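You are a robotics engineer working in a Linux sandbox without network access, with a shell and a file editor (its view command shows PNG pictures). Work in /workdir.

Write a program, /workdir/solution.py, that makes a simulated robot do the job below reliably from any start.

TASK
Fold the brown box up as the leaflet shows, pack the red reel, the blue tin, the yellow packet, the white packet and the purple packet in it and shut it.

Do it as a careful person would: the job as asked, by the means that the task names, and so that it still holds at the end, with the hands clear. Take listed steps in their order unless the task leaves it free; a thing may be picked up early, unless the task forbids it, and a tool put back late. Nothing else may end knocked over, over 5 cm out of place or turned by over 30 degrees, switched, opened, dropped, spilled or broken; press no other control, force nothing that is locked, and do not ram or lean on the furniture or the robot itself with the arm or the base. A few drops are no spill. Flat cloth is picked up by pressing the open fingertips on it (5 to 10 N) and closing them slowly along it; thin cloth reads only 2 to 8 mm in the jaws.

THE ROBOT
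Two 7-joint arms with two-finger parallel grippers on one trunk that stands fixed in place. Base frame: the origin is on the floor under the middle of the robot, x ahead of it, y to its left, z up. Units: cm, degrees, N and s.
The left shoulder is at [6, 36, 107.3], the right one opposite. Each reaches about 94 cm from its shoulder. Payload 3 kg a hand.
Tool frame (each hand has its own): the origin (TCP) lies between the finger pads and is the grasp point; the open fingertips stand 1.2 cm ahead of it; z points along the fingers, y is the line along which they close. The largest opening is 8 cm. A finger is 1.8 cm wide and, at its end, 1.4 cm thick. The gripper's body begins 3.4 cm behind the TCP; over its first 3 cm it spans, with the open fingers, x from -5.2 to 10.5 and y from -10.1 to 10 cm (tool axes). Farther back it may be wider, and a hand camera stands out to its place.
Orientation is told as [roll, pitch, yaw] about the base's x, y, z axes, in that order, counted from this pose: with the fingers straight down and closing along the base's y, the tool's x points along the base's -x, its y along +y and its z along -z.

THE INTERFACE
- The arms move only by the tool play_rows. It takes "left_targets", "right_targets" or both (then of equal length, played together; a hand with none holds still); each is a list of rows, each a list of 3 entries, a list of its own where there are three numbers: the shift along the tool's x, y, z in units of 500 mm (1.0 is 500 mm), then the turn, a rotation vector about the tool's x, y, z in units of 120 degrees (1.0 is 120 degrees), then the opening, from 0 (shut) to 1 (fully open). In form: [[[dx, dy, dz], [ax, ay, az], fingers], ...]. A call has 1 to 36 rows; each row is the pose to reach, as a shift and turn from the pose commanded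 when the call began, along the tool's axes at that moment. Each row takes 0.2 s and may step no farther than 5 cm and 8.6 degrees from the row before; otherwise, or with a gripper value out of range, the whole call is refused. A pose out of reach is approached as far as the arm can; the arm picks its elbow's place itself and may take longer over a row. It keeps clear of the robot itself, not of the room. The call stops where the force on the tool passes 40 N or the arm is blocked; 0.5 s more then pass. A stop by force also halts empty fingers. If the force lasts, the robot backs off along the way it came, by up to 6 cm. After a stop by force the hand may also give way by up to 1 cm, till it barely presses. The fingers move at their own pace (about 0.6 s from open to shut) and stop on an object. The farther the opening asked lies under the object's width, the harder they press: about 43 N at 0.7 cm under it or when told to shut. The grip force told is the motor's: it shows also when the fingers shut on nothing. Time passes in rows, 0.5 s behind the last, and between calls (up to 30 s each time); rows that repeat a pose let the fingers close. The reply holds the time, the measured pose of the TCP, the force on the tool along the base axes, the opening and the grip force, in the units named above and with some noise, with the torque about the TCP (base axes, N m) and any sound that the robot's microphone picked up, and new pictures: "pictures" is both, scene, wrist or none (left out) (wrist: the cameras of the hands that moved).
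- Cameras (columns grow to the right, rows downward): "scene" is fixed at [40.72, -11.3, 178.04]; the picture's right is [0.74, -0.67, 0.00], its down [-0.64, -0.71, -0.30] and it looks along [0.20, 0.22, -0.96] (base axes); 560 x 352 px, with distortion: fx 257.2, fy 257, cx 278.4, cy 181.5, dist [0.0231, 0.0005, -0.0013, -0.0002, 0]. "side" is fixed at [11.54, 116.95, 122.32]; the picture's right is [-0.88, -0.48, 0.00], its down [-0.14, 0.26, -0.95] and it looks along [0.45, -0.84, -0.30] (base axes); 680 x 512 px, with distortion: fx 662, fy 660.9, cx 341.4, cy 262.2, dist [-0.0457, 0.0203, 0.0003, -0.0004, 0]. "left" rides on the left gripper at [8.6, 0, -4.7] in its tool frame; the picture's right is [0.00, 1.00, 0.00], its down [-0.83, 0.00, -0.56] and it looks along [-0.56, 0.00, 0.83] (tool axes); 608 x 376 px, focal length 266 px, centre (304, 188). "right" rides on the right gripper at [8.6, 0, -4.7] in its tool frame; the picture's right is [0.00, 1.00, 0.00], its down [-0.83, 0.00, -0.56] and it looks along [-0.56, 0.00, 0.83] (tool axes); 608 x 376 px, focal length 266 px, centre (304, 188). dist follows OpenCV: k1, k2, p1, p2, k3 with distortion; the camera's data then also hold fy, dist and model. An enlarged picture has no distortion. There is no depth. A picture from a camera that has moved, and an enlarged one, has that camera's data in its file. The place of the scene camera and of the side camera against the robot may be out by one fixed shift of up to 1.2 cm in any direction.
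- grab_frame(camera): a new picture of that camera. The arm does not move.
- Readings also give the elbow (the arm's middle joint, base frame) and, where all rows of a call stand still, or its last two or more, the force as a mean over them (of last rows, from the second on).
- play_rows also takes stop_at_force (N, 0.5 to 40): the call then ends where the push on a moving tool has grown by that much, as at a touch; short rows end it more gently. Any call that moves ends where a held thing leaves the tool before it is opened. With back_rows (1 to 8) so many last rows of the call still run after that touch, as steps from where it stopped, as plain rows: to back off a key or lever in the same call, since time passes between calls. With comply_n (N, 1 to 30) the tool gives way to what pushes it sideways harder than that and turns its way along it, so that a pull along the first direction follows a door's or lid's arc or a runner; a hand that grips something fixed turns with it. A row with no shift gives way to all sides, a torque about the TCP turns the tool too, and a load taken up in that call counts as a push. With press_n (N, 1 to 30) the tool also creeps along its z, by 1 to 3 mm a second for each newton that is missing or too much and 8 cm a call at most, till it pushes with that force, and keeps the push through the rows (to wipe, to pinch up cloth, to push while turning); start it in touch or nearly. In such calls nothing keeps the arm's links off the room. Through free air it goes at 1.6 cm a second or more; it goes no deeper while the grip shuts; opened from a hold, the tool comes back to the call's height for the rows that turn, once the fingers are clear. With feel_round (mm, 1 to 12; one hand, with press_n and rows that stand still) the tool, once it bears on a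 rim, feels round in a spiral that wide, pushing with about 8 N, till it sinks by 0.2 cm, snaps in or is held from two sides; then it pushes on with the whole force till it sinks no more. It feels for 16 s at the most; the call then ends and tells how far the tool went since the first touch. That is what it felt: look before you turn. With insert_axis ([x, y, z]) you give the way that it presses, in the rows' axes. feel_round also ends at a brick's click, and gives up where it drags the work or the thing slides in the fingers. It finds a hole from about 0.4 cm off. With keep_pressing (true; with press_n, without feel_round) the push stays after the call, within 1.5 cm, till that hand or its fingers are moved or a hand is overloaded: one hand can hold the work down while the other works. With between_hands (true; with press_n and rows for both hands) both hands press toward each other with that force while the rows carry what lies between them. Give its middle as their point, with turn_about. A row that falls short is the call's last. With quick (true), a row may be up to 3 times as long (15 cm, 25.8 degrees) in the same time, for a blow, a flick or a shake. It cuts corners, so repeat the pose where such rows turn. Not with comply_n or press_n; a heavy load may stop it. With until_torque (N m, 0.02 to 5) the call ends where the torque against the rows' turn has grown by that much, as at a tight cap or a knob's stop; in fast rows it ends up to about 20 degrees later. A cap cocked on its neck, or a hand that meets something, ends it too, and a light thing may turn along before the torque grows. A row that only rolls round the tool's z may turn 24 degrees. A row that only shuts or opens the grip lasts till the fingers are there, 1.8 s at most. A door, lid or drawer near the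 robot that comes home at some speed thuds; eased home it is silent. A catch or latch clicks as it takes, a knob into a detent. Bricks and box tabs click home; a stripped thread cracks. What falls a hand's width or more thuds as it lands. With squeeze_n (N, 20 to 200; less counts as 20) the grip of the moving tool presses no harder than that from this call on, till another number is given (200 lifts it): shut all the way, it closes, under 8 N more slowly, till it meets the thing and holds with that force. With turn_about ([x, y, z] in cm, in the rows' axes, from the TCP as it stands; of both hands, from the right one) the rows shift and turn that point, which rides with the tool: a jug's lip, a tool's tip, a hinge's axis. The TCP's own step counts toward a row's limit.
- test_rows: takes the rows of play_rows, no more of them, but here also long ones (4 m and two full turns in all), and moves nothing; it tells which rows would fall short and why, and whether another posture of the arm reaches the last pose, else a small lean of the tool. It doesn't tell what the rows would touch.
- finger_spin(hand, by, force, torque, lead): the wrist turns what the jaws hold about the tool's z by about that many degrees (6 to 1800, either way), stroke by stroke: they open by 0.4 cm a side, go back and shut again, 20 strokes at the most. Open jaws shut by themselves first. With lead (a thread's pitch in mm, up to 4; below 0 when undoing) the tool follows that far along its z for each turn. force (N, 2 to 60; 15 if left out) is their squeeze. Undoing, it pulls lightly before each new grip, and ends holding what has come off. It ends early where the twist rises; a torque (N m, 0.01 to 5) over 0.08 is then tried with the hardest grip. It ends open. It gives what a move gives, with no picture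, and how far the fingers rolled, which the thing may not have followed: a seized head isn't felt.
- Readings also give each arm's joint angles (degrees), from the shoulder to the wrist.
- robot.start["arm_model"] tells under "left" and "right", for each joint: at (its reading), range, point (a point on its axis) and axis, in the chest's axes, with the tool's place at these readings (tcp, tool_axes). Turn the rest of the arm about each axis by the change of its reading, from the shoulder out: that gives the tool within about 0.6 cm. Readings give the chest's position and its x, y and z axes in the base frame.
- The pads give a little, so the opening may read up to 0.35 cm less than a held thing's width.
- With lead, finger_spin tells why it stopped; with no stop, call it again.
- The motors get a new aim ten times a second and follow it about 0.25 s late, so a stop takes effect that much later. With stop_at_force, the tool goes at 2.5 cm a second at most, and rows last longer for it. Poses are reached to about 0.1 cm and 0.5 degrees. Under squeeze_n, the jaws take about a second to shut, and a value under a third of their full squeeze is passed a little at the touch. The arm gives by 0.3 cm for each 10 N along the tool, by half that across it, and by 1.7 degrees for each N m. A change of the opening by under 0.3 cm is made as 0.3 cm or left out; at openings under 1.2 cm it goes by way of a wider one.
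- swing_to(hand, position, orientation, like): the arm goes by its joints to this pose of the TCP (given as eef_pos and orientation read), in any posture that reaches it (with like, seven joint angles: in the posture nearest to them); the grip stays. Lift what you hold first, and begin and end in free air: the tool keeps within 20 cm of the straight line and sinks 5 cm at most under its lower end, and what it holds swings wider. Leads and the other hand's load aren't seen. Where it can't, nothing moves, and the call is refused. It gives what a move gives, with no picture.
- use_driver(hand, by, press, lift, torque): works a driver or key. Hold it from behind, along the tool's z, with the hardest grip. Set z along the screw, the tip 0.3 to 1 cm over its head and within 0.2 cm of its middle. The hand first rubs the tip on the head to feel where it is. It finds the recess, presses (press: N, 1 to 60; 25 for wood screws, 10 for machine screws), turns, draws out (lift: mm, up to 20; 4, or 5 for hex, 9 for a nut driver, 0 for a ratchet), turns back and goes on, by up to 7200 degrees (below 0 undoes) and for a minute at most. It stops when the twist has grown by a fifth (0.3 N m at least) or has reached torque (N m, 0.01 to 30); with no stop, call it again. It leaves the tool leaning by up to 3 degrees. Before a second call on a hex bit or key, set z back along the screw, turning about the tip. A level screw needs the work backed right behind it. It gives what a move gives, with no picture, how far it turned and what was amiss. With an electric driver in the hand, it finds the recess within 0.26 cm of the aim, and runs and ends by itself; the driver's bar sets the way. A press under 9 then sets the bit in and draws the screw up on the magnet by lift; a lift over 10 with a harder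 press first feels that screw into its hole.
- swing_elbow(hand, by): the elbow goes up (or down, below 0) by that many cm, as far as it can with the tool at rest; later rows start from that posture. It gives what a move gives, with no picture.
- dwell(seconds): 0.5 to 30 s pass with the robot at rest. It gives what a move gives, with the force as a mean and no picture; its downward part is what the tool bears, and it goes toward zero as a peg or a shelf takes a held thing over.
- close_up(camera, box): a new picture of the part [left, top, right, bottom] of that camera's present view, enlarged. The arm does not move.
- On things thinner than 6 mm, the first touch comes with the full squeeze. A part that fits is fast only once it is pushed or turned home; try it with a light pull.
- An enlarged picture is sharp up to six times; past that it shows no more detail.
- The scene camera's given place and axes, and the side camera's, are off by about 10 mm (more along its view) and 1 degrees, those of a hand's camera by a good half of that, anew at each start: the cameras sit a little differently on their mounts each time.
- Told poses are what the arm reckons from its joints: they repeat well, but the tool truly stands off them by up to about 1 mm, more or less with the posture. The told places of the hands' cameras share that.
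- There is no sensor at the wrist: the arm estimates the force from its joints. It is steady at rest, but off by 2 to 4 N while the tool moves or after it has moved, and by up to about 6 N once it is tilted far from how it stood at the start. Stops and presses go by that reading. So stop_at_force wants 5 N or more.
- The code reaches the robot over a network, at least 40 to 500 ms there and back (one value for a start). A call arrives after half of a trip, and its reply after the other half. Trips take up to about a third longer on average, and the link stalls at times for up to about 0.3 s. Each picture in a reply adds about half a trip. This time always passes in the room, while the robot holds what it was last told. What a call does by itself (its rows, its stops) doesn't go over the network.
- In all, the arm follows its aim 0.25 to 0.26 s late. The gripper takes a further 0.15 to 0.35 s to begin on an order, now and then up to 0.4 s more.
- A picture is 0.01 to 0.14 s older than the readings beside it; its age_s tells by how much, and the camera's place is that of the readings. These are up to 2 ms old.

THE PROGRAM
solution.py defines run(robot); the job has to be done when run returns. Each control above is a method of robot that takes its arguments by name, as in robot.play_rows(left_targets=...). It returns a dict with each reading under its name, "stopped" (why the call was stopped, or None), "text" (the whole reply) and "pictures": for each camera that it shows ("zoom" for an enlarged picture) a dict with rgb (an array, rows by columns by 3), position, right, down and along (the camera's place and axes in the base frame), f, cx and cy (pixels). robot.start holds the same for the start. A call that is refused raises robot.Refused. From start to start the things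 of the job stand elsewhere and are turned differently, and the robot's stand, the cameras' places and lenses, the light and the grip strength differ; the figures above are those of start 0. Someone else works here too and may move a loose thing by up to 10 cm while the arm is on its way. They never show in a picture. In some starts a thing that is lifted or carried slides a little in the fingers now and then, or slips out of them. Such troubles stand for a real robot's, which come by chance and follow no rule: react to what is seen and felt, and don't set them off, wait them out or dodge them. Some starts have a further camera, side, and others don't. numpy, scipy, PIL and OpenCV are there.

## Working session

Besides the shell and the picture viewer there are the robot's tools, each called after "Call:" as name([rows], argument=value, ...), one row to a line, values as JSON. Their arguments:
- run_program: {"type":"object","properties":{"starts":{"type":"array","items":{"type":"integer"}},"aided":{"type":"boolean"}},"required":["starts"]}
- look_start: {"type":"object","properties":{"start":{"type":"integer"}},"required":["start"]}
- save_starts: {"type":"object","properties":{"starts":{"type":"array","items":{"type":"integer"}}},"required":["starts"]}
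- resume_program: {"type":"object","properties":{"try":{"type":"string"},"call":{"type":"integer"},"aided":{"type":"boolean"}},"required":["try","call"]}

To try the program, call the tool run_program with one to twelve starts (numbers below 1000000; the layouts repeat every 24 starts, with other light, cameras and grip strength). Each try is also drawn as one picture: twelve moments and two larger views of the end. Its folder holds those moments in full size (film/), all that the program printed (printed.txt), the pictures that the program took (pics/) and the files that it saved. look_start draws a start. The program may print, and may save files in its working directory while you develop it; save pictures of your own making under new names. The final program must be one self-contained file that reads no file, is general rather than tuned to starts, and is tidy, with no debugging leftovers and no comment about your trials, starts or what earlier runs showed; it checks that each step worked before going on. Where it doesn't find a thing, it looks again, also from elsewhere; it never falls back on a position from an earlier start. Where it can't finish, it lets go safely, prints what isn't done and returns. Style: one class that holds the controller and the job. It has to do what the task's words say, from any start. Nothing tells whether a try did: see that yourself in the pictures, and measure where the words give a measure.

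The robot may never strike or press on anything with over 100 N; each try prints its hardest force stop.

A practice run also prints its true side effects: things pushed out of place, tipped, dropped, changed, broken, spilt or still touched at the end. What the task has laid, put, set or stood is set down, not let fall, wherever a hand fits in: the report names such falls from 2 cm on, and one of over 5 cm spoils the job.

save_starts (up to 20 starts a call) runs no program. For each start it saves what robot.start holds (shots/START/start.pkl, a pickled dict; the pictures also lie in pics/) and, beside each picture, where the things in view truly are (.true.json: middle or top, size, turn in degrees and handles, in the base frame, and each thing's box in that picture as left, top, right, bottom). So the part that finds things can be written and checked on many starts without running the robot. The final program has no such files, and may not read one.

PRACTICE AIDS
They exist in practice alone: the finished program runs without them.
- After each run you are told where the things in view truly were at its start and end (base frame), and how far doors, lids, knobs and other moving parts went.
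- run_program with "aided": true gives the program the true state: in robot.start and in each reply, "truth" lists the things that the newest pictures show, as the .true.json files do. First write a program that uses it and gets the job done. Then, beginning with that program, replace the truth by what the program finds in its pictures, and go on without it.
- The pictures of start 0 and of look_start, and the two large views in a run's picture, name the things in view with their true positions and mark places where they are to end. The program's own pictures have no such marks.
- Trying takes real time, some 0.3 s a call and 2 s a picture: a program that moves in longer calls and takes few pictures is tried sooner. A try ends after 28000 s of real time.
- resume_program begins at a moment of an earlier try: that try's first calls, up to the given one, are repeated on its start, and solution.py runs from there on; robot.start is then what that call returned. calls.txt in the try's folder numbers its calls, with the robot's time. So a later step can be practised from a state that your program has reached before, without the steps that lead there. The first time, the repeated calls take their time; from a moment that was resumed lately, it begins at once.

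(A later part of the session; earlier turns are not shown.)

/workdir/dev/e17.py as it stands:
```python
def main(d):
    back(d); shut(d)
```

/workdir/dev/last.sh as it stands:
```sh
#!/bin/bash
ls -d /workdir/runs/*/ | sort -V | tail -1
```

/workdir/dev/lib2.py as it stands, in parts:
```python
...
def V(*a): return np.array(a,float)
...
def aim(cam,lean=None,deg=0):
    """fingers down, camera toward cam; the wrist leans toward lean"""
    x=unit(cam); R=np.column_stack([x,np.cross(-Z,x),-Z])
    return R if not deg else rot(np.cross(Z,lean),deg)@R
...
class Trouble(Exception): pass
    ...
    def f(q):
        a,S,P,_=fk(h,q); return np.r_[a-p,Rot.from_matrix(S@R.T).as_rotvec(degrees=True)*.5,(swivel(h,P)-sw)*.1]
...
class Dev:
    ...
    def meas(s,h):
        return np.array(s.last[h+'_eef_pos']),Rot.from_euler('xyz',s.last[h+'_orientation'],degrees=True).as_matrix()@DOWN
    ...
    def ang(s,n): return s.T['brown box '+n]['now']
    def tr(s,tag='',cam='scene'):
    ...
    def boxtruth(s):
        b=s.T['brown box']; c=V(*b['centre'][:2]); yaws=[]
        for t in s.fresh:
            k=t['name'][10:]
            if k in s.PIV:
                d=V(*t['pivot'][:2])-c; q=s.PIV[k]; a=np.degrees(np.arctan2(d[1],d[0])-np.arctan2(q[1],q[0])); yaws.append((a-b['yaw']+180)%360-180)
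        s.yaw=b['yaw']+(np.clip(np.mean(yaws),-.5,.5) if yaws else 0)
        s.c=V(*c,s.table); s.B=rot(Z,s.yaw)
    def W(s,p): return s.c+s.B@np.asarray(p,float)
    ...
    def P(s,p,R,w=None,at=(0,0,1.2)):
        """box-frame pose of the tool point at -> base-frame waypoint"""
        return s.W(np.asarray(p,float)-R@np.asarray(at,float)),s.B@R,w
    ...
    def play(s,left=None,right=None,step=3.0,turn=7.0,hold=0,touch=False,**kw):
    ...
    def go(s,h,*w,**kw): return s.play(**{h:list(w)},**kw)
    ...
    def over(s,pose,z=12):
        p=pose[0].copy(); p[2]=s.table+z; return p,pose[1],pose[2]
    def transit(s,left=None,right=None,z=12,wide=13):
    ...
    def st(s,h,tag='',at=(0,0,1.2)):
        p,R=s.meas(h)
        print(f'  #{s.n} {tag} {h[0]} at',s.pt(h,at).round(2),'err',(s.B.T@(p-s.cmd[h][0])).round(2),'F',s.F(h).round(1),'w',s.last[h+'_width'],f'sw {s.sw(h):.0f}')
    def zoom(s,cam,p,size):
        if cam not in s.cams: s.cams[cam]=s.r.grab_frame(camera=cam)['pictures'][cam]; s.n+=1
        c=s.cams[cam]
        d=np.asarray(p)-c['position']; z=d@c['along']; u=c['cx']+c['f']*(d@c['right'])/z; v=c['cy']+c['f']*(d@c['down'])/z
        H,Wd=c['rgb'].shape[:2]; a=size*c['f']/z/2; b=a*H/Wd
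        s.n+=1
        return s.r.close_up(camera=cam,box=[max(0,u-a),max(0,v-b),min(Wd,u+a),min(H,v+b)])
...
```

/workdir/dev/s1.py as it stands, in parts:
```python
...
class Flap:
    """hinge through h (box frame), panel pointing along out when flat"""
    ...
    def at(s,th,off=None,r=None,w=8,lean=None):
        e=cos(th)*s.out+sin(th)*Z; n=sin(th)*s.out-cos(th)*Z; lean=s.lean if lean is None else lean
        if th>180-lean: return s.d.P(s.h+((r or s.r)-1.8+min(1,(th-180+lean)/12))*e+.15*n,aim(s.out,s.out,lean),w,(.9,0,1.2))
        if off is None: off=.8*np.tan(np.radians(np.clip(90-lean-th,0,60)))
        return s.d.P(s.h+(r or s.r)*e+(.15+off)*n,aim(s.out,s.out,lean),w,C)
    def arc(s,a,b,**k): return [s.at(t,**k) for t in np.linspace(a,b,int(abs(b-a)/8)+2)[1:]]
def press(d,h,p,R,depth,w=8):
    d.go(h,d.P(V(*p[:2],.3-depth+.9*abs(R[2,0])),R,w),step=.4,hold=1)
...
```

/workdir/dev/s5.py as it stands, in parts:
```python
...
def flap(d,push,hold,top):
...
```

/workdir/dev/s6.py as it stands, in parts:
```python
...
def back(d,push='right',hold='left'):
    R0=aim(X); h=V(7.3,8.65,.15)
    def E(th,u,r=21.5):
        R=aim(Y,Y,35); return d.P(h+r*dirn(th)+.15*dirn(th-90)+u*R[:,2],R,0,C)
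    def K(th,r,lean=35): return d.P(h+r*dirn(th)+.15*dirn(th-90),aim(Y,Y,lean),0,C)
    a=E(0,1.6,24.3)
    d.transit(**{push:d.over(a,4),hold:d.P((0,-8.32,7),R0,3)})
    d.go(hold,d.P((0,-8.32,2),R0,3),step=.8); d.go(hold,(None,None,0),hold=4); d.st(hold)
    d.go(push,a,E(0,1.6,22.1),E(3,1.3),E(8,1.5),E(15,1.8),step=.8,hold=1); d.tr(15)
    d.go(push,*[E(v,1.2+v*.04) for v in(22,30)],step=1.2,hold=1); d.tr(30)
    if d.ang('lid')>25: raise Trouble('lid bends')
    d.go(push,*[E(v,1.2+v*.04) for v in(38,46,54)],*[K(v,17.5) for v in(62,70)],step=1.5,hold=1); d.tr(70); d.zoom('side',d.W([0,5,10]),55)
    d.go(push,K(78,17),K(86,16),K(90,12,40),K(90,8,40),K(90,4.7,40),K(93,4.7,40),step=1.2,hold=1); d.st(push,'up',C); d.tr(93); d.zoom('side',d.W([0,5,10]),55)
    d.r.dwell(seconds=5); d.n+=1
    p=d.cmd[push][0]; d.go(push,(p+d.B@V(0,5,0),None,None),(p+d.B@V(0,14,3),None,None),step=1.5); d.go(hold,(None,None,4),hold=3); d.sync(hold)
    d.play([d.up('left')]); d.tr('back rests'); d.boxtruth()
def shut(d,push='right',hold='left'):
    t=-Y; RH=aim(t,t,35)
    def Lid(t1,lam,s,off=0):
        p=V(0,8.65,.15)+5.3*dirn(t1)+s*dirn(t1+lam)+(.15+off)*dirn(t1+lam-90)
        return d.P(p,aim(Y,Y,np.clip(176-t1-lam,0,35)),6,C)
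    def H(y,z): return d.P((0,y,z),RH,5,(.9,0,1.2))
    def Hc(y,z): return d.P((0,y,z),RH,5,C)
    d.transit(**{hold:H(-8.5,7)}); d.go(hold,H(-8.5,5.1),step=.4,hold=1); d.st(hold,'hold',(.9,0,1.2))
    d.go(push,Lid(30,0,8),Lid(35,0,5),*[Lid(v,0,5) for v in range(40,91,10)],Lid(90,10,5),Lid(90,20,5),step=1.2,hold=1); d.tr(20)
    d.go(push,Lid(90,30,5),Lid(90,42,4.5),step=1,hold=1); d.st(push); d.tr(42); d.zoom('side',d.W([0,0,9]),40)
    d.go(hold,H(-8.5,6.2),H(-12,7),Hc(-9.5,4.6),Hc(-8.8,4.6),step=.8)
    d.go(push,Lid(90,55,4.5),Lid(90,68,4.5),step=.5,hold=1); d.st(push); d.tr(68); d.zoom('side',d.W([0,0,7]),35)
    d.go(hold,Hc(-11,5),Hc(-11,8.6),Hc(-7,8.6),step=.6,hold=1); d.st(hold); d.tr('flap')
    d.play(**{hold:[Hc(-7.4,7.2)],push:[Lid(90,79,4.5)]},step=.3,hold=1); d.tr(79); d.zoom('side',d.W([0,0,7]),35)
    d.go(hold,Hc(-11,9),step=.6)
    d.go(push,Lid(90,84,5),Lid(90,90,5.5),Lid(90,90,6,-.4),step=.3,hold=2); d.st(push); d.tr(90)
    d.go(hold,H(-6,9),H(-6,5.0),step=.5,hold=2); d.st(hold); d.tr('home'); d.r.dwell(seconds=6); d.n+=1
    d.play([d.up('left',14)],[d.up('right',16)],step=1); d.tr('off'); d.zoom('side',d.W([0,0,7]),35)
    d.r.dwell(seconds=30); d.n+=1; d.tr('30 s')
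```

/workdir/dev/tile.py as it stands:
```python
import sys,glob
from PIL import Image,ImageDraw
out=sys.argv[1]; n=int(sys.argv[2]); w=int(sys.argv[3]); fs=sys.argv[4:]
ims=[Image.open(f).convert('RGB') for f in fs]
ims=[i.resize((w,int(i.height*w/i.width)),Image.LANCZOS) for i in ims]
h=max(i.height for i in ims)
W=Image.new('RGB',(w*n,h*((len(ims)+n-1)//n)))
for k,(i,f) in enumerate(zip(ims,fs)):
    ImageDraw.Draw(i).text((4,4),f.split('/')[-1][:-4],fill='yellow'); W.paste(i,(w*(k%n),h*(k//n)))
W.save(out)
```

Call:
resume_program(try="039_start18", call=245, aided=true)

```text
start 18: the program ran to its end; ended at 484 s after 37 calls; force stops 0; side effects: parcel front is still touched; parcel inner is still touched; picture: runs/040_start18/film.png
truly, at the start (base frame, cm): brown box middle [62.7, -2.3, 74.1], turned 174.0 degrees; red reel middle [55.1, 31.9, 74.9], turned 101.0 degrees; brown box inside top [62.7, -2.5, 74.3], turned 174.0 degrees; blue tin middle [82.2, 17.5, 74.9], turned 138.0 degrees; yellow packet middle [85.5, 4.7, 74.9], turned -98.0 degrees; white packet middle [63.6, -46.1, 74.8], turned -78.0 degrees; purple packet middle [74.8, -43.0, 74.9], turned 38.0 degrees; brown box lid middle [60.4, -24.3, 74.1], turned to 0.0 degrees (shut 90.0, open 0.0); brown box inner wall middle [64.5, 14.8, 74.1], turned to -0.0 degrees (shut 90.0, open 0.0); brown box wall top middle [64.2, 11.9, 74.1], turned to -0.0 degrees (shut 90.0, open 0.0); brown box front wall middle [63.8, 9.0, 74.1], turned to -0.0 degrees (shut 90.0, open 0.0); brown box lid flap middle [59.3, -34.6, 74.1], turned to 0.0 degrees (shut 90.0, open 0.0); brown box right front ear middle [51.1, 10.2, 74.1], turned to -0.0 degrees (shut 90.0, open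 0.0); brown box back wall middle [61.5, -13.6, 74.1], turned to -0.0 degrees (shut 90.0, open 0.0); brown box right lid wing middle [48.7, -23.5, 74.1], turned to 0.0 degrees (shut 90.0, open 0.0); brown box left lid wing middle [72.1, -25.9, 74.1], turned to 0.0 degrees (shut 90.0, open 0.0)
truly, at the end (base frame, cm): brown box middle [51.4, 5.2, 74.2], turned 180.0 degrees; red reel middle [55.1, 31.9, 74.9], turned 101.0 degrees; brown box inside top [51.4, 5.1, 74.3], turned 180.0 degrees; blue tin middle [82.2, 17.5, 74.9], turned 138.0 degrees; yellow packet middle [85.5, 4.7, 74.9], turned -98.0 degrees; white packet middle [63.6, -46.1, 74.8], turned -78.0 degrees; purple packet middle [74.8, -43.0, 74.9], turned 38.0 degrees; brown box inner wall middle [51.4, 13.2, 76.9], turned to 92.0 degrees (shut 90.0, open 0.0); brown box front wall middle [51.4, 13.9, 76.8], turned to 89.6 degrees (shut 90.0, open 0.0); brown box wall top middle [51.4, 13.6, 79.5], turned to 88.5 degrees (shut 90.0, open 0.0); brown box lid flap middle [51.3, -25.5, 76.3], turned to 78.9 degrees (shut 90.0, open 0.0); brown box right lid wing middle [41.5, -17.2, 76.2], turned to 87.6 degrees (shut 90.0, open 0.0); brown box right side middle [41.3, 5.3, 76.8], turned to 91.4 degrees (shut 90.0, open 0.0); brown box left side middle [61.5, 5.2, 76.8], turned to 91.4 degrees (shut 90.0, open 0.0); brown box lid middle [51.3, -16.9, 74.2], turned to -0.9 degrees (shut 90.0, open 0.0); brown box right back ear middle [44.2, -2.6, 76.7], turned to 98.6 degrees (shut 90.0, open 0.0)
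truly, parts that move: brown box lid turns from 90 (shut) to 0 (open) degrees: 0 at the start, -1 to 0 on the way, -0.9 at the end; brown box inner wall turns from 90 (shut) to 0 (open) degrees: -0 at the start, -0 to 107.8 on the way, 92 at the end; brown box wall top turns from 90 (shut) to 0 (open) degrees: -0 at the start, -0 to 88.5 on the way, 88.5 at the end; brown box front wall turns from 90 (shut) to 0 (open) degrees: -0 at the start, -0 to 90.5 on the way, 89.6 at the end; brown box lid flap turns from 90 (shut) to 0 (open) degrees: 0 at the start, 0 to 135.6 on the way, 78.9 at the end; brown box right front ear turns from 90 (shut) to 0 (open) degrees: -0 at the start, -0 to -0 on the way, -0 at the end; brown box back wall turns from 90 (shut) to 0 (open) degrees: -0 at the start, -0 to 1 on the way, 0.5 at the end; brown box right lid wing turns from 90 (shut) to 0 (open) degrees: 0 at the start, -0.1 to 149.8 on the way, 87.6 at the end
```

```bash
cd /workdir && L=$(sh dev/last.sh); grep -v elbow $L/log.txt; ls $L/pics | grep zoom.png
```

```text
#1 start: [51.2, 5.4, 74.1] 179.0 0 lBaEa=83 lLiWi=85 lSi=89 LiFl=79 rBaEa=82 rLiWi=88 rSi=89
  #10 pinch r at [-9.59  6.03  3.71] err [-0.02 -0.04  0.06] F [ 2.   0.6 -1. ] w 1.44 sw 21
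#11 : [51.2, 5.3, 74.1] 179.0 0 FrWa=90 InWa=91 lBaEa=163 lSi=91 WaTo=88
#15 ear: [51.2, 5.3, 74.1] 179.0 0 lBaEa=97
  #21 pinch r at [9.5  6.02 3.63] err [-0.07 -0.05 -0.02] F [0.6 0.2 0. ] w 1.46 sw 15
#22 : [51.5, 5.4, 74.2] -180.0 0 rBaEa=166 rSi=91
#26 ear: [51.5, 5.4, 74.1] 180.0 0 rBaEa=99
#29 : [51.4, 5.4, 74.1] -180.0 0 
  #34  l at [ 0.06 -8.19  2.  ] err [0.06 0.12 0.  ] F [1.2 0.8 2.9] w 0.94 sw 29
TROUBLE right body would meet the table 73.4
  #34  l at [ 0.06 -8.19  2.  ] err [0.06 0.12 0.  ] F [1.2 0.8 2.9] w 0.94 sw 29
  #34  r at [ 7.21 32.74  2.98] err [-0.09 -0.03 -0.04] F [0.7 0.3 0.3] w 0.0 sw 37
#35 trouble: [51.4, 5.2, 74.2] 180.0 0 InWa=92
332_zoom.png
```

```bash
cd /workdir && sed -i 's/h=V(7.3,8.65,.15)/h=V(8.0,8.65,.15)/' dev/s6.py && cat dev/lib2.py dev/s1.py dev/s5.py dev/s6.py dev/e17.py > solution.py; sed -n 273,275p $(sh dev/last.sh)/calls.txt
```

```text
273 471.7 s play_rows
274 471.8 s grab_frame
275 476.1 s play_rows
```

Call:
resume_program(try="040_start18", call=274, aided=true)

```text
start 18: the program ran to its end; ended at 498 s after 17 calls; force stops 1, the hardest at 49 N; side effects: parcel front is still touched; parcel inner is still touched; parcel lid is still touched; picture: runs/041_start18/film.png
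truly, at the start (base frame, cm): brown box middle [62.7, -2.3, 74.1], turned 174.0 degrees; red reel middle [55.1, 31.9, 74.9], turned 101.0 degrees; brown box inside top [62.7, -2.5, 74.3], turned 174.0 degrees; blue tin middle [82.2, 17.5, 74.9], turned 138.0 degrees; yellow packet middle [85.5, 4.7, 74.9], turned -98.0 degrees; white packet middle [63.6, -46.1, 74.8], turned -78.0 degrees; purple packet middle [74.8, -43.0, 74.9], turned 38.0 degrees; brown box lid middle [60.4, -24.3, 74.1], turned to 0.0 degrees (shut 90.0, open 0.0); brown box inner wall middle [64.5, 14.8, 74.1], turned to -0.0 degrees (shut 90.0, open 0.0); brown box wall top middle [64.2, 11.9, 74.1], turned to -0.0 degrees (shut 90.0, open 0.0); brown box front wall middle [63.8, 9.0, 74.1], turned to -0.0 degrees (shut 90.0, open 0.0); brown box lid flap middle [59.3, -34.6, 74.1], turned to 0.0 degrees (shut 90.0, open 0.0); brown box right front ear middle [51.1, 10.2, 74.1], turned to -0.0 degrees (shut 90.0, open 0.0); brown box back wall middle [61.5, -13.6, 74.1], turned to -0.0 degrees (shut 90.0, open 0.0); brown box right lid wing middle [48.7, -23.5, 74.1], turned to 0.0 degrees (shut 90.0, open 0.0); brown box left lid wing middle [72.1, -25.9, 74.1], turned to 0.0 degrees (shut 90.0, open 0.0)
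truly, at the end (base frame, cm): brown box middle [51.5, 5.5, 74.2], turned 180.0 degrees; red reel middle [55.1, 31.9, 74.9], turned 101.0 degrees; blue tin middle [82.2, 17.5, 74.9], turned 138.0 degrees; yellow packet middle [85.5, 4.7, 74.9], turned -98.0 degrees; white packet middle [63.6, -46.1, 74.8], turned -78.0 degrees; purple packet middle [74.8, -43.0, 74.9], turned 38.0 degrees; brown box inner wall middle [51.5, 13.5, 76.9], turned to 92.4 degrees (shut 90.0, open 0.0); brown box front wall middle [51.5, 14.1, 76.9], turned to 89.7 degrees (shut 90.0, open 0.0); brown box wall top middle [51.5, 13.8, 79.5], turned to 88.1 degrees (shut 90.0, open 0.0); brown box right back ear middle [44.2, -2.4, 76.7], turned to 98.6 degrees (shut 90.0, open 0.0); brown box right lid wing middle [41.6, 0.8, 85.9], turned to 87.4 degrees (shut 90.0, open 0.0); brown box back wall middle [51.4, -4.0, 76.7], turned to 72.2 degrees (shut 90.0, open 0.0); brown box lid middle [51.3, -1.2, 86.6], turned to 43.8 degrees (shut 90.0, open 0.0); brown box right side middle [41.4, 5.5, 76.8], turned to 91.4 degrees (shut 90.0, open 0.0); brown box left side middle [61.5, 5.4, 76.9], turned to 91.4 degrees (shut 90.0, open 0.0); brown box lid flap middle [51.3, 4.5, 93.3], turned to 78.7 degrees (shut 90.0, open 0.0)
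truly, parts that move: brown box lid turns from 90 (shut) to 0 (open) degrees: 0 at the start, -0.8 to 46 on the way, 43.8 at the end; brown box inner wall turns from 90 (shut) to 0 (open) degrees: -0 at the start, -0 to 92.4 on the way, 92.4 at the end; brown box wall top turns from 90 (shut) to 0 (open) degrees: -0 at the start, -0 to 88.5 on the way, 88.1 at the end; brown box front wall turns from 90 (shut) to 0 (open) degrees: -0 at the start, -0 to 90.4 on the way, 89.7 at the end; brown box lid flap turns from 90 (shut) to 0 (open) degrees: 0 at the start, 0 to 79 on the way, 78.7 at the end; brown box right front ear turns from 90 (shut) to 0 (open) degrees: -0 at the start, -0 to -0 on the way, -0 at the end; brown box back wall turns from 90 (shut) to 0 (open) degrees: -0 at the start, -0 to 72.6 on the way, 72.2 at the end; brown box right lid wing turns from 90 (shut) to 0 (open) degrees: 0 at the start, 0 to 87.6 on the way, 87.4 at the end
```

```bash
cd /workdir && L=$(sh dev/last.sh); grep -v elbow $L/log.txt; ls $L/pics | grep zoom.png
```

```text
#1 start: [51.4, 5.4, 74.1] -180.0 0 FrWa=90 InWa=91 lBaEa=97 lSi=91 rBaEa=99 rLiWi=88 rSi=91 WaTo=88
  #6  l at [ 0.02 -8.33  2.  ] err [ 0.02 -0.01  0.  ] F [1.1 1.8 2.2] w 0.94 sw 30
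#8 15: [51.4, 5.4, 74.2] 180.0 0 InWa=92 Li=7 LiFl=79
#10 30: [51.4, 5.6, 74.1] 180.0 0 Li=23
#12 70: [51.4, 5.3, 74.3] 180.0 1 FrWa=90 Li=46
  #15 ! stopped in row 17 (right hand): the force on the tool passed its limit at 49 N (the readings are from after the stop); the commanded pose is now the measured one
TROUBLE blocked
  #15  l at [-0.05 -8.45  2.03] err [-0.04 -0.13  0.03] F [-2.  -2.9  1.2] w 0.94 sw 29
  #15  r at [7.91 9.7  7.28] err [0. 0. 0.] F [0.4 2.7 3.7] w 0.0 sw 43
#16 trouble: [51.5, 5.5, 74.2] 180.0 1 BaWa=72 Li=44
342_zoom.png
345_zoom.png
```

```bash
cd /workdir && python3 - <<'E'
s=open('dev/s6.py').read()
s=s.replace("d.go(push,K(78,17),K(86,16),K(90,12,40),K(90,8,40),K(90,4.7,40),K(93,4.7,40),step=1.2,hold=1); d.st(push,'up',C); d.tr(93)",
"Q=lambda y,z:d.P((8,y,z),aim(Y,Y,42),0,C)\n    d.go(push,Q(13,15),Q(12.4,9),Q(12.3,3.7),step=1.2,hold=1); d.st(push,'low',C); d.tr()\n    d.go(push,*[K(v,4.6,42) for v in(55,65,75,85,94)],step=.7,hold=1); d.st(push,'up',C); d.tr(93)")
s=s.replace("if d.ang('lid')>25","if d.ang('lid')>30")
s=s.replace("d.go(push,Lid(30,0,8),Lid(35,0,5),*[Lid(v,0,5) for v in range(40,91,10)],Lid(90,10,5),Lid(90,20,5),step=1.2,hold=1)","l0=d.ang('lid')+5; d.go(push,Lid(30,l0-20,8),*[Lid(v,l0,3) for v in range(40,91,10)],step=1.2,hold=1)")
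s=s.replace("d.go(push,Lid(90,30,5),Lid(90,42,4.5)","d.go(push,Lid(90,42,3.5)").replace("Lid(90,55,4.5),Lid(90,68,4.5)","Lid(90,55,3.7),Lid(90,68,4)").replace("Lid(90,79,4.5)","Lid(90,79,4.2)")
open('dev/s6.py','w').write(s)
E
cat dev/lib2.py dev/s1.py dev/s5.py dev/s6.py dev/e17.py > solution.py
```

```text
(no output)
```

Call:
resume_program(try="040_start18", call=274, aided=true)

```text
start 18: the program ran to its end; ended at 594 s after 53 calls; force stops 0; side effects: parcel lid is still touched; parcel flap is still touched; picture: runs/042_start18/film.png
truly, at the start (base frame, cm): brown box middle [62.7, -2.3, 74.1], turned 174.0 degrees; red reel middle [55.1, 31.9, 74.9], turned 101.0 degrees; brown box inside top [62.7, -2.5, 74.3], turned 174.0 degrees; blue tin middle [82.2, 17.5, 74.9], turned 138.0 degrees; yellow packet middle [85.5, 4.7, 74.9], turned -98.0 degrees; white packet middle [63.6, -46.1, 74.8], turned -78.0 degrees; purple packet middle [74.8, -43.0, 74.9], turned 38.0 degrees; brown box lid middle [60.4, -24.3, 74.1], turned to 0.0 degrees (shut 90.0, open 0.0); brown box inner wall middle [64.5, 14.8, 74.1], turned to -0.0 degrees (shut 90.0, open 0.0); brown box wall top middle [64.2, 11.9, 74.1], turned to -0.0 degrees (shut 90.0, open 0.0); brown box front wall middle [63.8, 9.0, 74.1], turned to -0.0 degrees (shut 90.0, open 0.0); brown box lid flap middle [59.3, -34.6, 74.1], turned to 0.0 degrees (shut 90.0, open 0.0); brown box right front ear middle [51.1, 10.2, 74.1], turned to -0.0 degrees (shut 90.0, open 0.0); brown box back wall middle [61.5, -13.6, 74.1], turned to -0.0 degrees (shut 90.0, open 0.0); brown box right lid wing middle [48.7, -23.5, 74.1], turned to 0.0 degrees (shut 90.0, open 0.0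); brown box left lid wing middle [72.1, -25.9, 74.1], turned to 0.0 degrees (shut 90.0, open 0.0)
truly, at the end (base frame, cm): brown box middle [51.6, 20.5, 74.3], turned -180.0 degrees; red reel middle [55.1, 32.0, 74.9], turned 100.0 degrees; brown box inside top [51.6, 20.4, 74.5], turned -180.0 degrees; blue tin middle [82.2, 17.5, 74.9], turned 138.0 degrees; yellow packet middle [85.5, 4.7, 74.9], turned -98.0 degrees; white packet middle [63.6, -46.1, 74.8], turned -78.0 degrees; purple packet middle [74.8, -43.0, 74.9], turned 38.0 degrees; brown box lid middle [51.6, 8.1, 87.1], turned to 24.8 degrees (shut 90.0, open 0.0); brown box lid flap middle [51.6, 9.1, 96.1], turned to 70.2 degrees (shut 90.0, open 0.0); brown box right lid wing middle [41.7, 10.1, 87.7], turned to 85.7 degrees (shut 90.0, open 0.0); brown box left lid wing middle [61.5, 10.1, 87.7], turned to 83.8 degrees (shut 90.0, open 0.0); brown box back wall middle [51.6, 10.5, 76.7], turned to 57.3 degrees (shut 90.0, open 0.0); brown box right back ear middle [44.4, 12.7, 77.0], turned to 98.7 degrees (shut 90.0, open 0.0); brown box left back ear middle [58.8, 12.6, 77.0], turned to 96.8 degrees (shut 90.0, open 0.0); brown box right side middle [41.5, 20.6, 77.0], turned to 91.2 degrees (shut 90.0, open 0.0); brown box left side middle [61.7, 20.6, 77.0], turned to 91.3 degrees (shut 90.0, open 0.0)
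truly, parts that move: brown box lid turns from 90 (shut) to 0 (open) degrees: 0 at the start, -0.8 to 47.4 on the way, 24.8 at the end; brown box inner wall turns from 90 (shut) to 0 (open) degrees: -0 at the start, -0 to 93 on the way, 93 at the end; brown box wall top turns from 90 (shut) to 0 (open) degrees: -0 at the start, -0 to 88.6 on the way, 86.2 at the end; brown box front wall turns from 90 (shut) to 0 (open) degrees: -0 at the start, -0 to 90.5 on the way, 89.5 at the end; brown box lid flap turns from 90 (shut) to 0 (open) degrees: 0 at the start, 0 to 86.5 on the way, 70.2 at the end; brown box right front ear turns from 90 (shut) to 0 (open) degrees: -0 at the start, -0 to 90.9 on the way, 89.6 at the end; brown box back wall turns from 90 (shut) to 0 (open) degrees: -0 at the start, -0 to 91.2 on the way, 57.3 at the end; brown box right lid wing turns from 90 (shut) to 0 (open) degrees: 0 at the start, 0 to 87.6 on the way, 85.7 at the end
```

```bash
cd /workdir && L=$(sh dev/last.sh); grep -v elbow $L/log.txt; ls $L/pics | grep zoom.png
```

```text
#1 start: [51.4, 5.4, 74.1] -180.0 0 FrWa=90 InWa=91 lSi=91 rBaEa=99 rFrEa=90 rLiWi=88 rSi=91 WaTo=88
  #6  l at [-0.02 -8.23  2.03] err [-0.02  0.08  0.03] F [1.  1.8 3.5] w 0.94 sw 30
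#8 15: [51.4, 5.4, 74.2] 180.0 0 InWa=92 Li=7 LiFl=79
#10 30: [51.5, 5.6, 74.2] 180.0 0 Li=24
#12 70: [51.4, 5.2, 74.3] 180.0 1 FrWa=90 Li=47
  #15 low r at [ 7.93 12.44  3.85] err [-0.07  0.14  0.14] F [-0.3  6.1  5.6] w 0.0 sw 48
#16 : [51.4, 5.4, 74.2] 180.0 0 BaWa=45 Li=40
  #17 up r at [7.92 8.56 5.42] err [-0.08  0.08  0.65] F [ 1.1  4.8 21.8] w 0.0 sw 47
#18 93: [51.5, 5.6, 74.2] 180.0 1 BaWa=89 InWa=93 Li=24 WaTo=88
#24 back rests: [51.4, 5.3, 74.1] -180.0 0 FrWa=90 Li=23 WaTo=86
  #28 hold l at [-0.   -8.58  5.59] err [-0.   -0.08  0.49] F [ 2.7  1.4 17.3] w 4.94 sw 34
#30 20: [51.5, 5.3, 74.2] -180.0 0 lBaEa=97 Li=29
  #31  r at [-0.03  7.34  7.67] err [-0.03  0.17  0.04] F [0.5 4.9 0.9] w 6.0 sw 33
#32 42: [51.5, 5.3, 74.3] -180.0 1 BaWa=91 Li=39
  #35  r at [-0.13  6.62  7.6 ] err [-0.13  0.77  0.79] F [ 5.9 24.1 17.3] w 6.02 sw 15
#36 68: [51.6, 6.2, 74.1] -180.0 0 FrWa=90 lBaEa=109 rBaEa=109 rFrEa=91
  #38  l at [ 0.06 -7.79  8.13] err [ 0.06 -0.05  0.04] F [ 0.1 -2.4 -0.9] w 4.94 sw 33
#39 flap: [51.7, 7.0, 74.1] -180.0 0 FrWa=90 lBaEa=111 Li=37 LiFl=86 rBaEa=111 rFrEa=90
#41 79: [51.8, 7.4, 74.1] -179.0 0 Li=39 LiFl=80
  #44  r at [0.   3.48 5.22] err [ 0.01 -0.07  0.02] F [1.  0.7 0. ] w 6.0 sw 6
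#45 90: [51.6, 20.0, 74.1] -180.0 0 BaWa=57 lBaEa=97 Li=26 rBaEa=99
  #46  l at [ 0.08 -5.31  5.56] err [ 0.08 -0.05  0.04] F [0.1 0.3 1.1] w 4.94 sw 34
#47 home: [51.6, 20.0, 74.1] -180.0 0 lLiWi=84 rLiWi=86
#50 off: [51.6, 20.5, 74.3] -180.0 1 LiFl=70
#53 30 s: [51.6, 20.5, 74.3] -180.0 1 
343_zoom.png
348_zoom.png
362_zoom.png
366_zoom.png
371_zoom.png
380_zoom.png
```

```bash
cd /workdir
L=$(sh dev/last.sh); python3 dev/tile.py /tmp/a.png 2 680 $L/pics/362_zoom.png $L/pics/366_zoom.png; sed -n 297,299p $L/calls.txt
```

```text
297 514.4 s play_rows
298 514.5 s grab_frame
299 518.5 s play_rows
```

View /tmp/a.png

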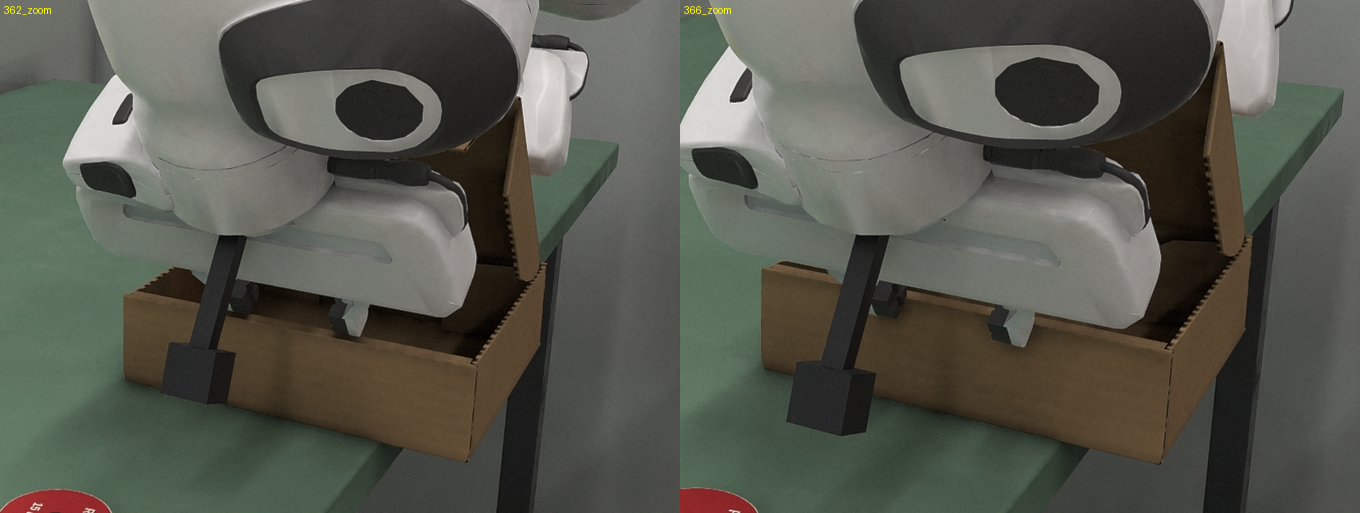

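```bash
cd /workdir && cat > dev/e20.py <<'E'
def main(d):
    for push,hold,sx in(('right','left',-1),('left','right',1)):
        out=sx*X; RH=aim(-out,-out,12); f=Flap(d,(9.7*sx,23.8,.15),out,3.7); hp=V(-.5,23.8,.3); w=4
        d.transit(**{push:f.at(65,w=w),hold:d.over(d.P(hp,RH,w),2.2)})
        press(d,hold,hp,RH,.9,w)
        d.go(push,*f.arc(65,162,w=w),step=.7,hold=1); goal=d.cmd[push][0].copy()
        for i in range(2): d.go(push,(d.cmd[push][0]+goal-d.meas(push)[0],None,None),hold=2); d.st(push,i,(.9,0,1.2)); d.tr()
        d.r.dwell(seconds=4); d.n+=1
        d.go(push,*f.arc(160,80,w=w),step=1.2)
        d.play(**{push:[f.at(80,r=6.5,w=w),d.over(f.at(80,r=6.5,w=w))],hold:[d.over(d.P(hp,RH,w),2.2),d.over(d.P(hp,RH,w))]}); d.tr('off'); d.boxtruth()
    back(d); shut(d)
E
python3 - <<'E'
s=open('/workdir/dev/s6.py').read()
s=s.replace("""d.st(push); d.tr(68); d.zoom('side',d.W([0,0,7]),35)""","""d.st(push); d.tr(68); d.zoom('side',d.W([0,0,7]),35)
    if d.ang('lid')<55: raise Trouble('lid jams')""")
open('/workdir/dev/s6.py','w').write(s)
E
cat dev/lib2.py dev/s1.py dev/s5.py dev/s6.py dev/e20.py > solution.py
```

```text
(no output)
```

Call:
resume_program(try="040_start18", call=274, aided=true)

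```text
start 18: the program ran to its end; ended at 587 s after 64 calls; force stops 0; side effects: parcel lid is still touched; picture: runs/043_start18/film.png
truly, at the start (base frame, cm): brown box middle [62.7, -2.3, 74.1], turned 174.0 degrees; red reel middle [55.1, 31.9, 74.9], turned 101.0 degrees; brown box inside top [62.7, -2.5, 74.3], turned 174.0 degrees; blue tin middle [82.2, 17.5, 74.9], turned 138.0 degrees; yellow packet middle [85.5, 4.7, 74.9], turned -98.0 degrees; white packet middle [63.6, -46.1, 74.8], turned -78.0 degrees; purple packet middle [74.8, -43.0, 74.9], turned 38.0 degrees; brown box lid middle [60.4, -24.3, 74.1], turned to 0.0 degrees (shut 90.0, open 0.0); brown box inner wall middle [64.5, 14.8, 74.1], turned to -0.0 degrees (shut 90.0, open 0.0); brown box wall top middle [64.2, 11.9, 74.1], turned to -0.0 degrees (shut 90.0, open 0.0); brown box front wall middle [63.8, 9.0, 74.1], turned to -0.0 degrees (shut 90.0, open 0.0); brown box lid flap middle [59.3, -34.6, 74.1], turned to 0.0 degrees (shut 90.0, open 0.0); brown box right front ear middle [51.1, 10.2, 74.1], turned to -0.0 degrees (shut 90.0, open 0.0); brown box back wall middle [61.5, -13.6, 74.1], turned to -0.0 degrees (shut 90.0, open 0.0); brown box right lid wing middle [48.7, -23.5, 74.1], turned to 0.0 degrees (shut 90.0, open 0.0); brown box left lid wing middle [72.1, -25.9, 74.1], turned to 0.0 degrees (shut 90.0, open 0.0)
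truly, at the end (base frame, cm): brown box middle [51.6, 14.6, 74.1], turned 180.0 degrees; red reel middle [55.1, 31.9, 74.9], turned 101.0 degrees; brown box inside top [51.6, 14.4, 74.3], turned 180.0 degrees; blue tin middle [82.2, 17.5, 74.9], turned 138.0 degrees; yellow packet middle [85.5, 4.7, 74.9], turned -98.0 degrees; white packet middle [63.6, -46.1, 74.8], turned -78.0 degrees; purple packet middle [74.8, -43.0, 74.9], turned 38.0 degrees; brown box lid middle [51.6, 2.9, 86.9], turned to 25.8 degrees (shut 90.0, open 0.0); brown box wall top middle [51.6, 22.9, 79.5], turned to 86.3 degrees (shut 90.0, open 0.0); brown box back wall middle [51.6, 4.6, 76.5], turned to 61.0 degrees (shut 90.0, open 0.0); brown box front wall middle [51.6, 23.3, 76.8], turned to 89.5 degrees (shut 90.0, open 0.0); brown box left side middle [61.7, 14.5, 76.8], turned to 91.4 degrees (shut 90.0, open 0.0); brown box right side middle [41.5, 14.6, 76.8], turned to 91.3 degrees (shut 90.0, open 0.0); brown box left back ear middle [58.7, 6.6, 76.7], turned to 96.5 degrees (shut 90.0, open 0.0); brown box right back ear middle [44.4, 6.7, 76.7], turned to 98.3 degrees (shut 90.0, open 0.0); brown box left lid wing middle [61.0, 4.9, 87.4], turned to 97.4 degrees (shut 90.0, open 0.0)
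truly, parts that move: brown box lid turns from 90 (shut) to 0 (open) degrees: 0 at the start, -0.7 to 45.3 on the way, 25.8 at the end; brown box inner wall turns from 90 (shut) to 0 (open) degrees: -0 at the start, -0 to 92.9 on the way, 92.9 at the end; brown box wall top turns from 90 (shut) to 0 (open) degrees: -0 at the start, -0 to 88.5 on the way, 86.3 at the end; brown box front wall turns from 90 (shut) to 0 (open) degrees: -0 at the start, -0 to 90.4 on the way, 89.5 at the end; brown box lid flap turns from 90 (shut) to 0 (open) degrees: 0 at the start, 0 to 78.9 on the way, 78.8 at the end; brown box right front ear turns from 90 (shut) to 0 (open) degrees: -0 at the start, -0 to 89.9 on the way, 89.6 at the end; brown box back wall turns from 90 (shut) to 0 (open) degrees: -0 at the start, -0 to 90.7 on the way, 61 at the end; brown box right lid wing turns from 90 (shut) to 0 (open) degrees: 0 at the start, 0 to 161.6 on the way, 95.8 at the end
```

```bash
cd /workdir && L=$(sh dev/last.sh); grep -v elbow $L/log.txt; ls $L/pics | grep zoom.png
```

```text
#1 start: [51.4, 5.4, 74.1] -180.0 0 FrWa=90 InWa=91 lSi=91 rBaEa=99 rFrEa=90 rLiWi=88 rSi=91 WaTo=88
  #6 hands 1.5 apart in row 13 of 15
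  #7 hands 1.2 apart in row 0 of 3
  #7 0 r at [-6.91 23.78  1.24] err [-0.15 -0.08  0.22] F [-3.2 -0.4  2.4] w 3.98 sw 40
#8 : [51.5, 5.3, 74.2] -180.0 0 lBaEa=97 lLiWi=162 LiFl=79
  #9 hands 1.3 apart in row 0 of 3
  #9 1 r at [-6.88 23.76  1.16] err [-0.04 -0.12  0.2 ] F [-0.9 -1.   3.3] w 3.98 sw 40
#10 : [51.5, 5.3, 74.2] -180.0 0 lLiWi=164
#14 off: [51.4, 5.4, 74.1] 180.0 0 lLiWi=98
  #19 0 l at [ 6.97 23.88  1.18] err [0.25 0.16 0.07] F [3.2 3.7 4.3] w 4.1 sw -11
#20 : [51.7, 5.4, 74.2] -180.0 0 rLiWi=162
  #21 1 l at [ 6.97 23.81  1.2 ] err [0.23 0.16 0.09] F [2.1 4.  4.3] w 4.08 sw -11
#22 : [51.7, 5.4, 74.2] -180.0 0 
#26 off: [51.6, 5.4, 74.1] 180.0 0 rLiWi=96
  #31  l at [ 0.09 -8.28  1.94] err [ 0.08  0.04 -0.06] F [1.7 0.2 3.6] w 0.94 sw 30
#33 15: [51.6, 5.4, 74.2] 180.0 0 InWa=92 Li=7
#35 30: [51.6, 5.6, 74.2] 179.0 0 Li=22
#37 70: [51.6, 5.3, 74.3] 180.0 1 FrWa=90 Li=45
  #40 low r at [ 7.94 12.3   3.72] err [-0.07 -0.    0.02] F [ 0.3  2.3 -1. ] w 0.0 sw 48
#41 : [51.6, 5.3, 74.2] 180.0 0 BaWa=47 Li=39
  #42 up r at [7.97 8.62 4.78] err [-0.04  0.14  0.03] F [ 0.4  5.  -0.5] w 0.0 sw 46
#43 93: [51.5, 5.4, 74.3] 179.0 1 BaWa=91 Li=23
#49 back rests: [51.6, 5.3, 74.1] 180.0 0 FrWa=90 Li=22 WaTo=86
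  #53 hold l at [-0.01 -8.54  5.61] err [-0.01 -0.03  0.51] F [ 3.  -1.  17.2] w 4.94 sw 33
#55 20: [51.6, 5.3, 74.1] 180.0 0 BaWa=90 Li=27
  #56  r at [0.02 7.28 7.69] err [0.02 0.13 0.05] F [-0.5  3.6  0.6] w 6.0 sw 33
#57 42: [51.6, 5.3, 74.3] 180.0 1 BaWa=91 Li=41
  #60  r at [-0.03  5.8   6.85] err [-0.03 -0.05  0.04] F [ 0.2 -0.4  0. ] w 6.0 sw 14
#61 68: [51.6, 14.6, 74.1] 180.0 0 BaWa=61 Li=26
TROUBLE lid jams
  #62  l at [ 0.01 -9.59  4.13] err [ 0.01 -0.04  0.05] F [-0.7 -0.5  1. ] w 4.94 sw 34
  #62  r at [-0.03  5.8   6.85] err [-0.03 -0.05  0.04] F [ 0.2 -0.4  0. ] w 6.0 sw 14
#63 trouble: [51.6, 14.6, 74.1] 180.0 0 
368_zoom.png
373_zoom.png
387_zoom.png
391_zoom.png
393_zoom.png
```

```bash
cd /workdir && python3 - <<'E'
s=open('/workdir/dev/s6.py').read()
s=s.replace("""d.transit(**{hold:H(-8.5,7)}); d.go(hold,H(-8.5,5.1),step=.4,hold=1); d.st(hold,'hold',(.9,0,1.2))""","""d.transit(**{hold:Hc(-10,4.8)}); d.go(hold,Hc(-8.8,4.8),step=.4)""")
s=s.replace("""    d.go(hold,H(-8.5,6.2),H(-12,7),Hc(-9.5,4.6),Hc(-8.8,4.6),step=.8)\n""","")
s=s.replace("d.go(hold,Hc(-11,5),Hc(-11,8.6),","d.go(hold,Hc(-11,5.5),step=.5); d.tr('unbacked'); d.go(hold,Hc(-11,8.6),")
open('/workdir/dev/s6.py','w').write(s)
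E
echo "def main(d): shut(d)" > dev/e21.py; cat dev/lib2.py dev/s1.py dev/s5.py dev/s6.py dev/e21.py > solution.py; sed -n 322,324p $(sh dev/last.sh)/calls.txt
```

```text
322 565.0 s play_rows
323 565.1 s grab_frame
324 569.1 s play_rows
```

Call:
resume_program(try="043_start18", call=323, aided=true)

```text
start 18: the program ran to its end; ended at 642 s after 32 calls; force stops 0; side effects: none; picture: runs/044_start18/film.png
truly, at the start (base frame, cm): brown box middle [62.7, -2.3, 74.1], turned 174.0 degrees; red reel middle [55.1, 31.9, 74.9], turned 101.0 degrees; brown box inside top [62.7, -2.5, 74.3], turned 174.0 degrees; blue tin middle [82.2, 17.5, 74.9], turned 138.0 degrees; yellow packet middle [85.5, 4.7, 74.9], turned -98.0 degrees; white packet middle [63.6, -46.1, 74.8], turned -78.0 degrees; purple packet middle [74.8, -43.0, 74.9], turned 38.0 degrees; brown box lid middle [60.4, -24.3, 74.1], turned to 0.0 degrees (shut 90.0, open 0.0); brown box inner wall middle [64.5, 14.8, 74.1], turned to -0.0 degrees (shut 90.0, open 0.0); brown box wall top middle [64.2, 11.9, 74.1], turned to -0.0 degrees (shut 90.0, open 0.0); brown box front wall middle [63.8, 9.0, 74.1], turned to -0.0 degrees (shut 90.0, open 0.0); brown box lid flap middle [59.3, -34.6, 74.1], turned to 0.0 degrees (shut 90.0, open 0.0); brown box right front ear middle [51.1, 10.2, 74.1], turned to -0.0 degrees (shut 90.0, open 0.0); brown box back wall middle [61.5, -13.6, 74.1], turned to -0.0 degrees (shut 90.0, open 0.0); brown box right lid wing middle [48.7, -23.5, 74.1], turned to 0.0 degrees (shut 90.0, open 0.0); brown box left lid wing middle [72.1, -25.9, 74.1], turned to 0.0 degrees (shut 90.0, open 0.0)
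truly, at the end (base frame, cm): brown box middle [51.7, 7.1, 74.1], turned 180.0 degrees; red reel middle [55.1, 31.9, 74.9], turned 101.0 degrees; blue tin middle [82.2, 17.5, 74.9], turned 138.0 degrees; yellow packet middle [85.5, 4.7, 74.9], turned -98.0 degrees; white packet middle [63.6, -46.1, 74.8], turned -78.0 degrees; purple packet middle [74.8, -43.0, 74.9], turned 38.0 degrees; brown box wall top middle [51.8, 15.4, 79.5], turned to 86.1 degrees (shut 90.0, open 0.0); brown box lid middle [51.7, 6.4, 79.5], turned to 91.3 degrees (shut 90.0, open 0.0); brown box lid flap middle [51.7, 14.6, 77.4], turned to 88.5 degrees (shut 90.0, open 0.0); brown box inner wall middle [51.8, 15.1, 76.9], turned to 93.1 degrees (shut 90.0, open 0.0); brown box front wall middle [51.8, 15.8, 76.8], turned to 89.5 degrees (shut 90.0, open 0.0); brown box back wall middle [51.6, -1.7, 76.8], turned to 88.1 degrees (shut 90.0, open 0.0); brown box right lid wing middle [42.2, 6.8, 77.5], turned to 95.7 degrees (shut 90.0, open 0.0); brown box left lid wing middle [61.1, 6.7, 77.5], turned to 97.4 degrees (shut 90.0, open 0.0); brown box right back ear middle [44.5, -0.9, 76.7], turned to 95.8 degrees (shut 90.0, open 0.0); brown box left back ear middle [58.8, -1.0, 76.7], turned to 95.9 degrees (shut 90.0, open 0.0)
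truly, parts that move: brown box lid turns from 90 (shut) to 0 (open) degrees: 0 at the start, -0.7 to 91.6 on the way, 91.3 at the end; brown box inner wall turns from 90 (shut) to 0 (open) degrees: -0 at the start, -0 to 93.1 on the way, 93.1 at the end; brown box wall top turns from 90 (shut) to 0 (open) degrees: -0 at the start, -0 to 88.5 on the way, 86.1 at the end; brown box front wall turns from 90 (shut) to 0 (open) degrees: -0 at the start, -0 to 90.4 on the way, 89.5 at the end; brown box lid flap turns from 90 (shut) to 0 (open) degrees: 0 at the start, 0 to 106.1 on the way, 88.5 at the end; brown box right front ear turns from 90 (shut) to 0 (open) degrees: -0 at the start, -0 to 89.9 on the way, 89.6 at the end; brown box back wall turns from 90 (shut) to 0 (open) degrees: -0 at the start, -0 to 90.7 on the way, 88.1 at the end; brown box right lid wing turns from 90 (shut) to 0 (open) degrees: 0 at the start, 0 to 161.6 on the way, 95.7 at the end
```

```bash
cd /workdir && L=$(sh dev/last.sh); grep -v elbow $L/log.txt; ls $L/pics | grep zoom.png
```

```text
#1 start: [51.6, 5.3, 74.1] 180.0 0 FrWa=90 InWa=93 lSi=91 Li=22 LiFl=79 rFrEa=90 rLiWi=96 rSi=91 WaTo=86
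#7 20: [51.7, 5.3, 74.1] 180.0 0 BaWa=90 lBaEa=97 Li=27 rBaEa=98
  #8  r at [0.02 7.27 7.69] err [0.02 0.12 0.05] F [0.2 3.1 0.2] w 6.0 sw 33
#9 42: [51.6, 5.4, 74.1] 180.0 0 BaWa=91 Li=38
  #12  r at [-0.02  5.88  6.88] err [-0.01  0.03  0.07] F [1.  2.5 2.1] w 6.0 sw 14
#13 68: [51.7, 5.4, 74.1] 180.0 0 lBaEa=98 Li=66
#16 unbacked: [51.7, 5.4, 74.1] 180.0 0 
  #17  l at [ 0.04 -7.84  8.1 ] err [ 0.04 -0.09  0.02] F [-1.4 -2.   0.6] w 5.04 sw 32
#18 flap: [51.7, 5.4, 74.1] 180.0 0 lBaEa=97 Li=67 LiFl=105
#20 79: [51.7, 5.4, 74.1] 180.0 0 Li=77 LiFl=106
  #23  r at [-0.08  3.63  5.51] err [-0.08  0.08  0.31] F [-0.2  3.   6.3] w 6.0 sw 6
#24 90: [51.7, 7.0, 74.1] 180.0 0 Li=92 LiFl=89
  #25  l at [ 0.03 -5.3   5.59] err [ 0.03 -0.03  0.08] F [2.2 1.6 4.1] w 5.04 sw 34
#26 home: [51.7, 7.0, 74.1] 180.0 0 
#29 off: [51.7, 7.1, 74.1] 180.0 0 BaWa=88 lLiWi=97
#32 30 s: [51.7, 7.1, 74.1] 180.0 0 
393_zoom.png
396_zoom.png
403_zoom.png
412_zoom.png
```

```bash
cd /workdir
L=$(sh dev/last.sh); python3 dev/tile.py /tmp/a.png 2 600 $L/pics/403_zoom.png $L/pics/412_zoom.png
```

```text
(no output)
```

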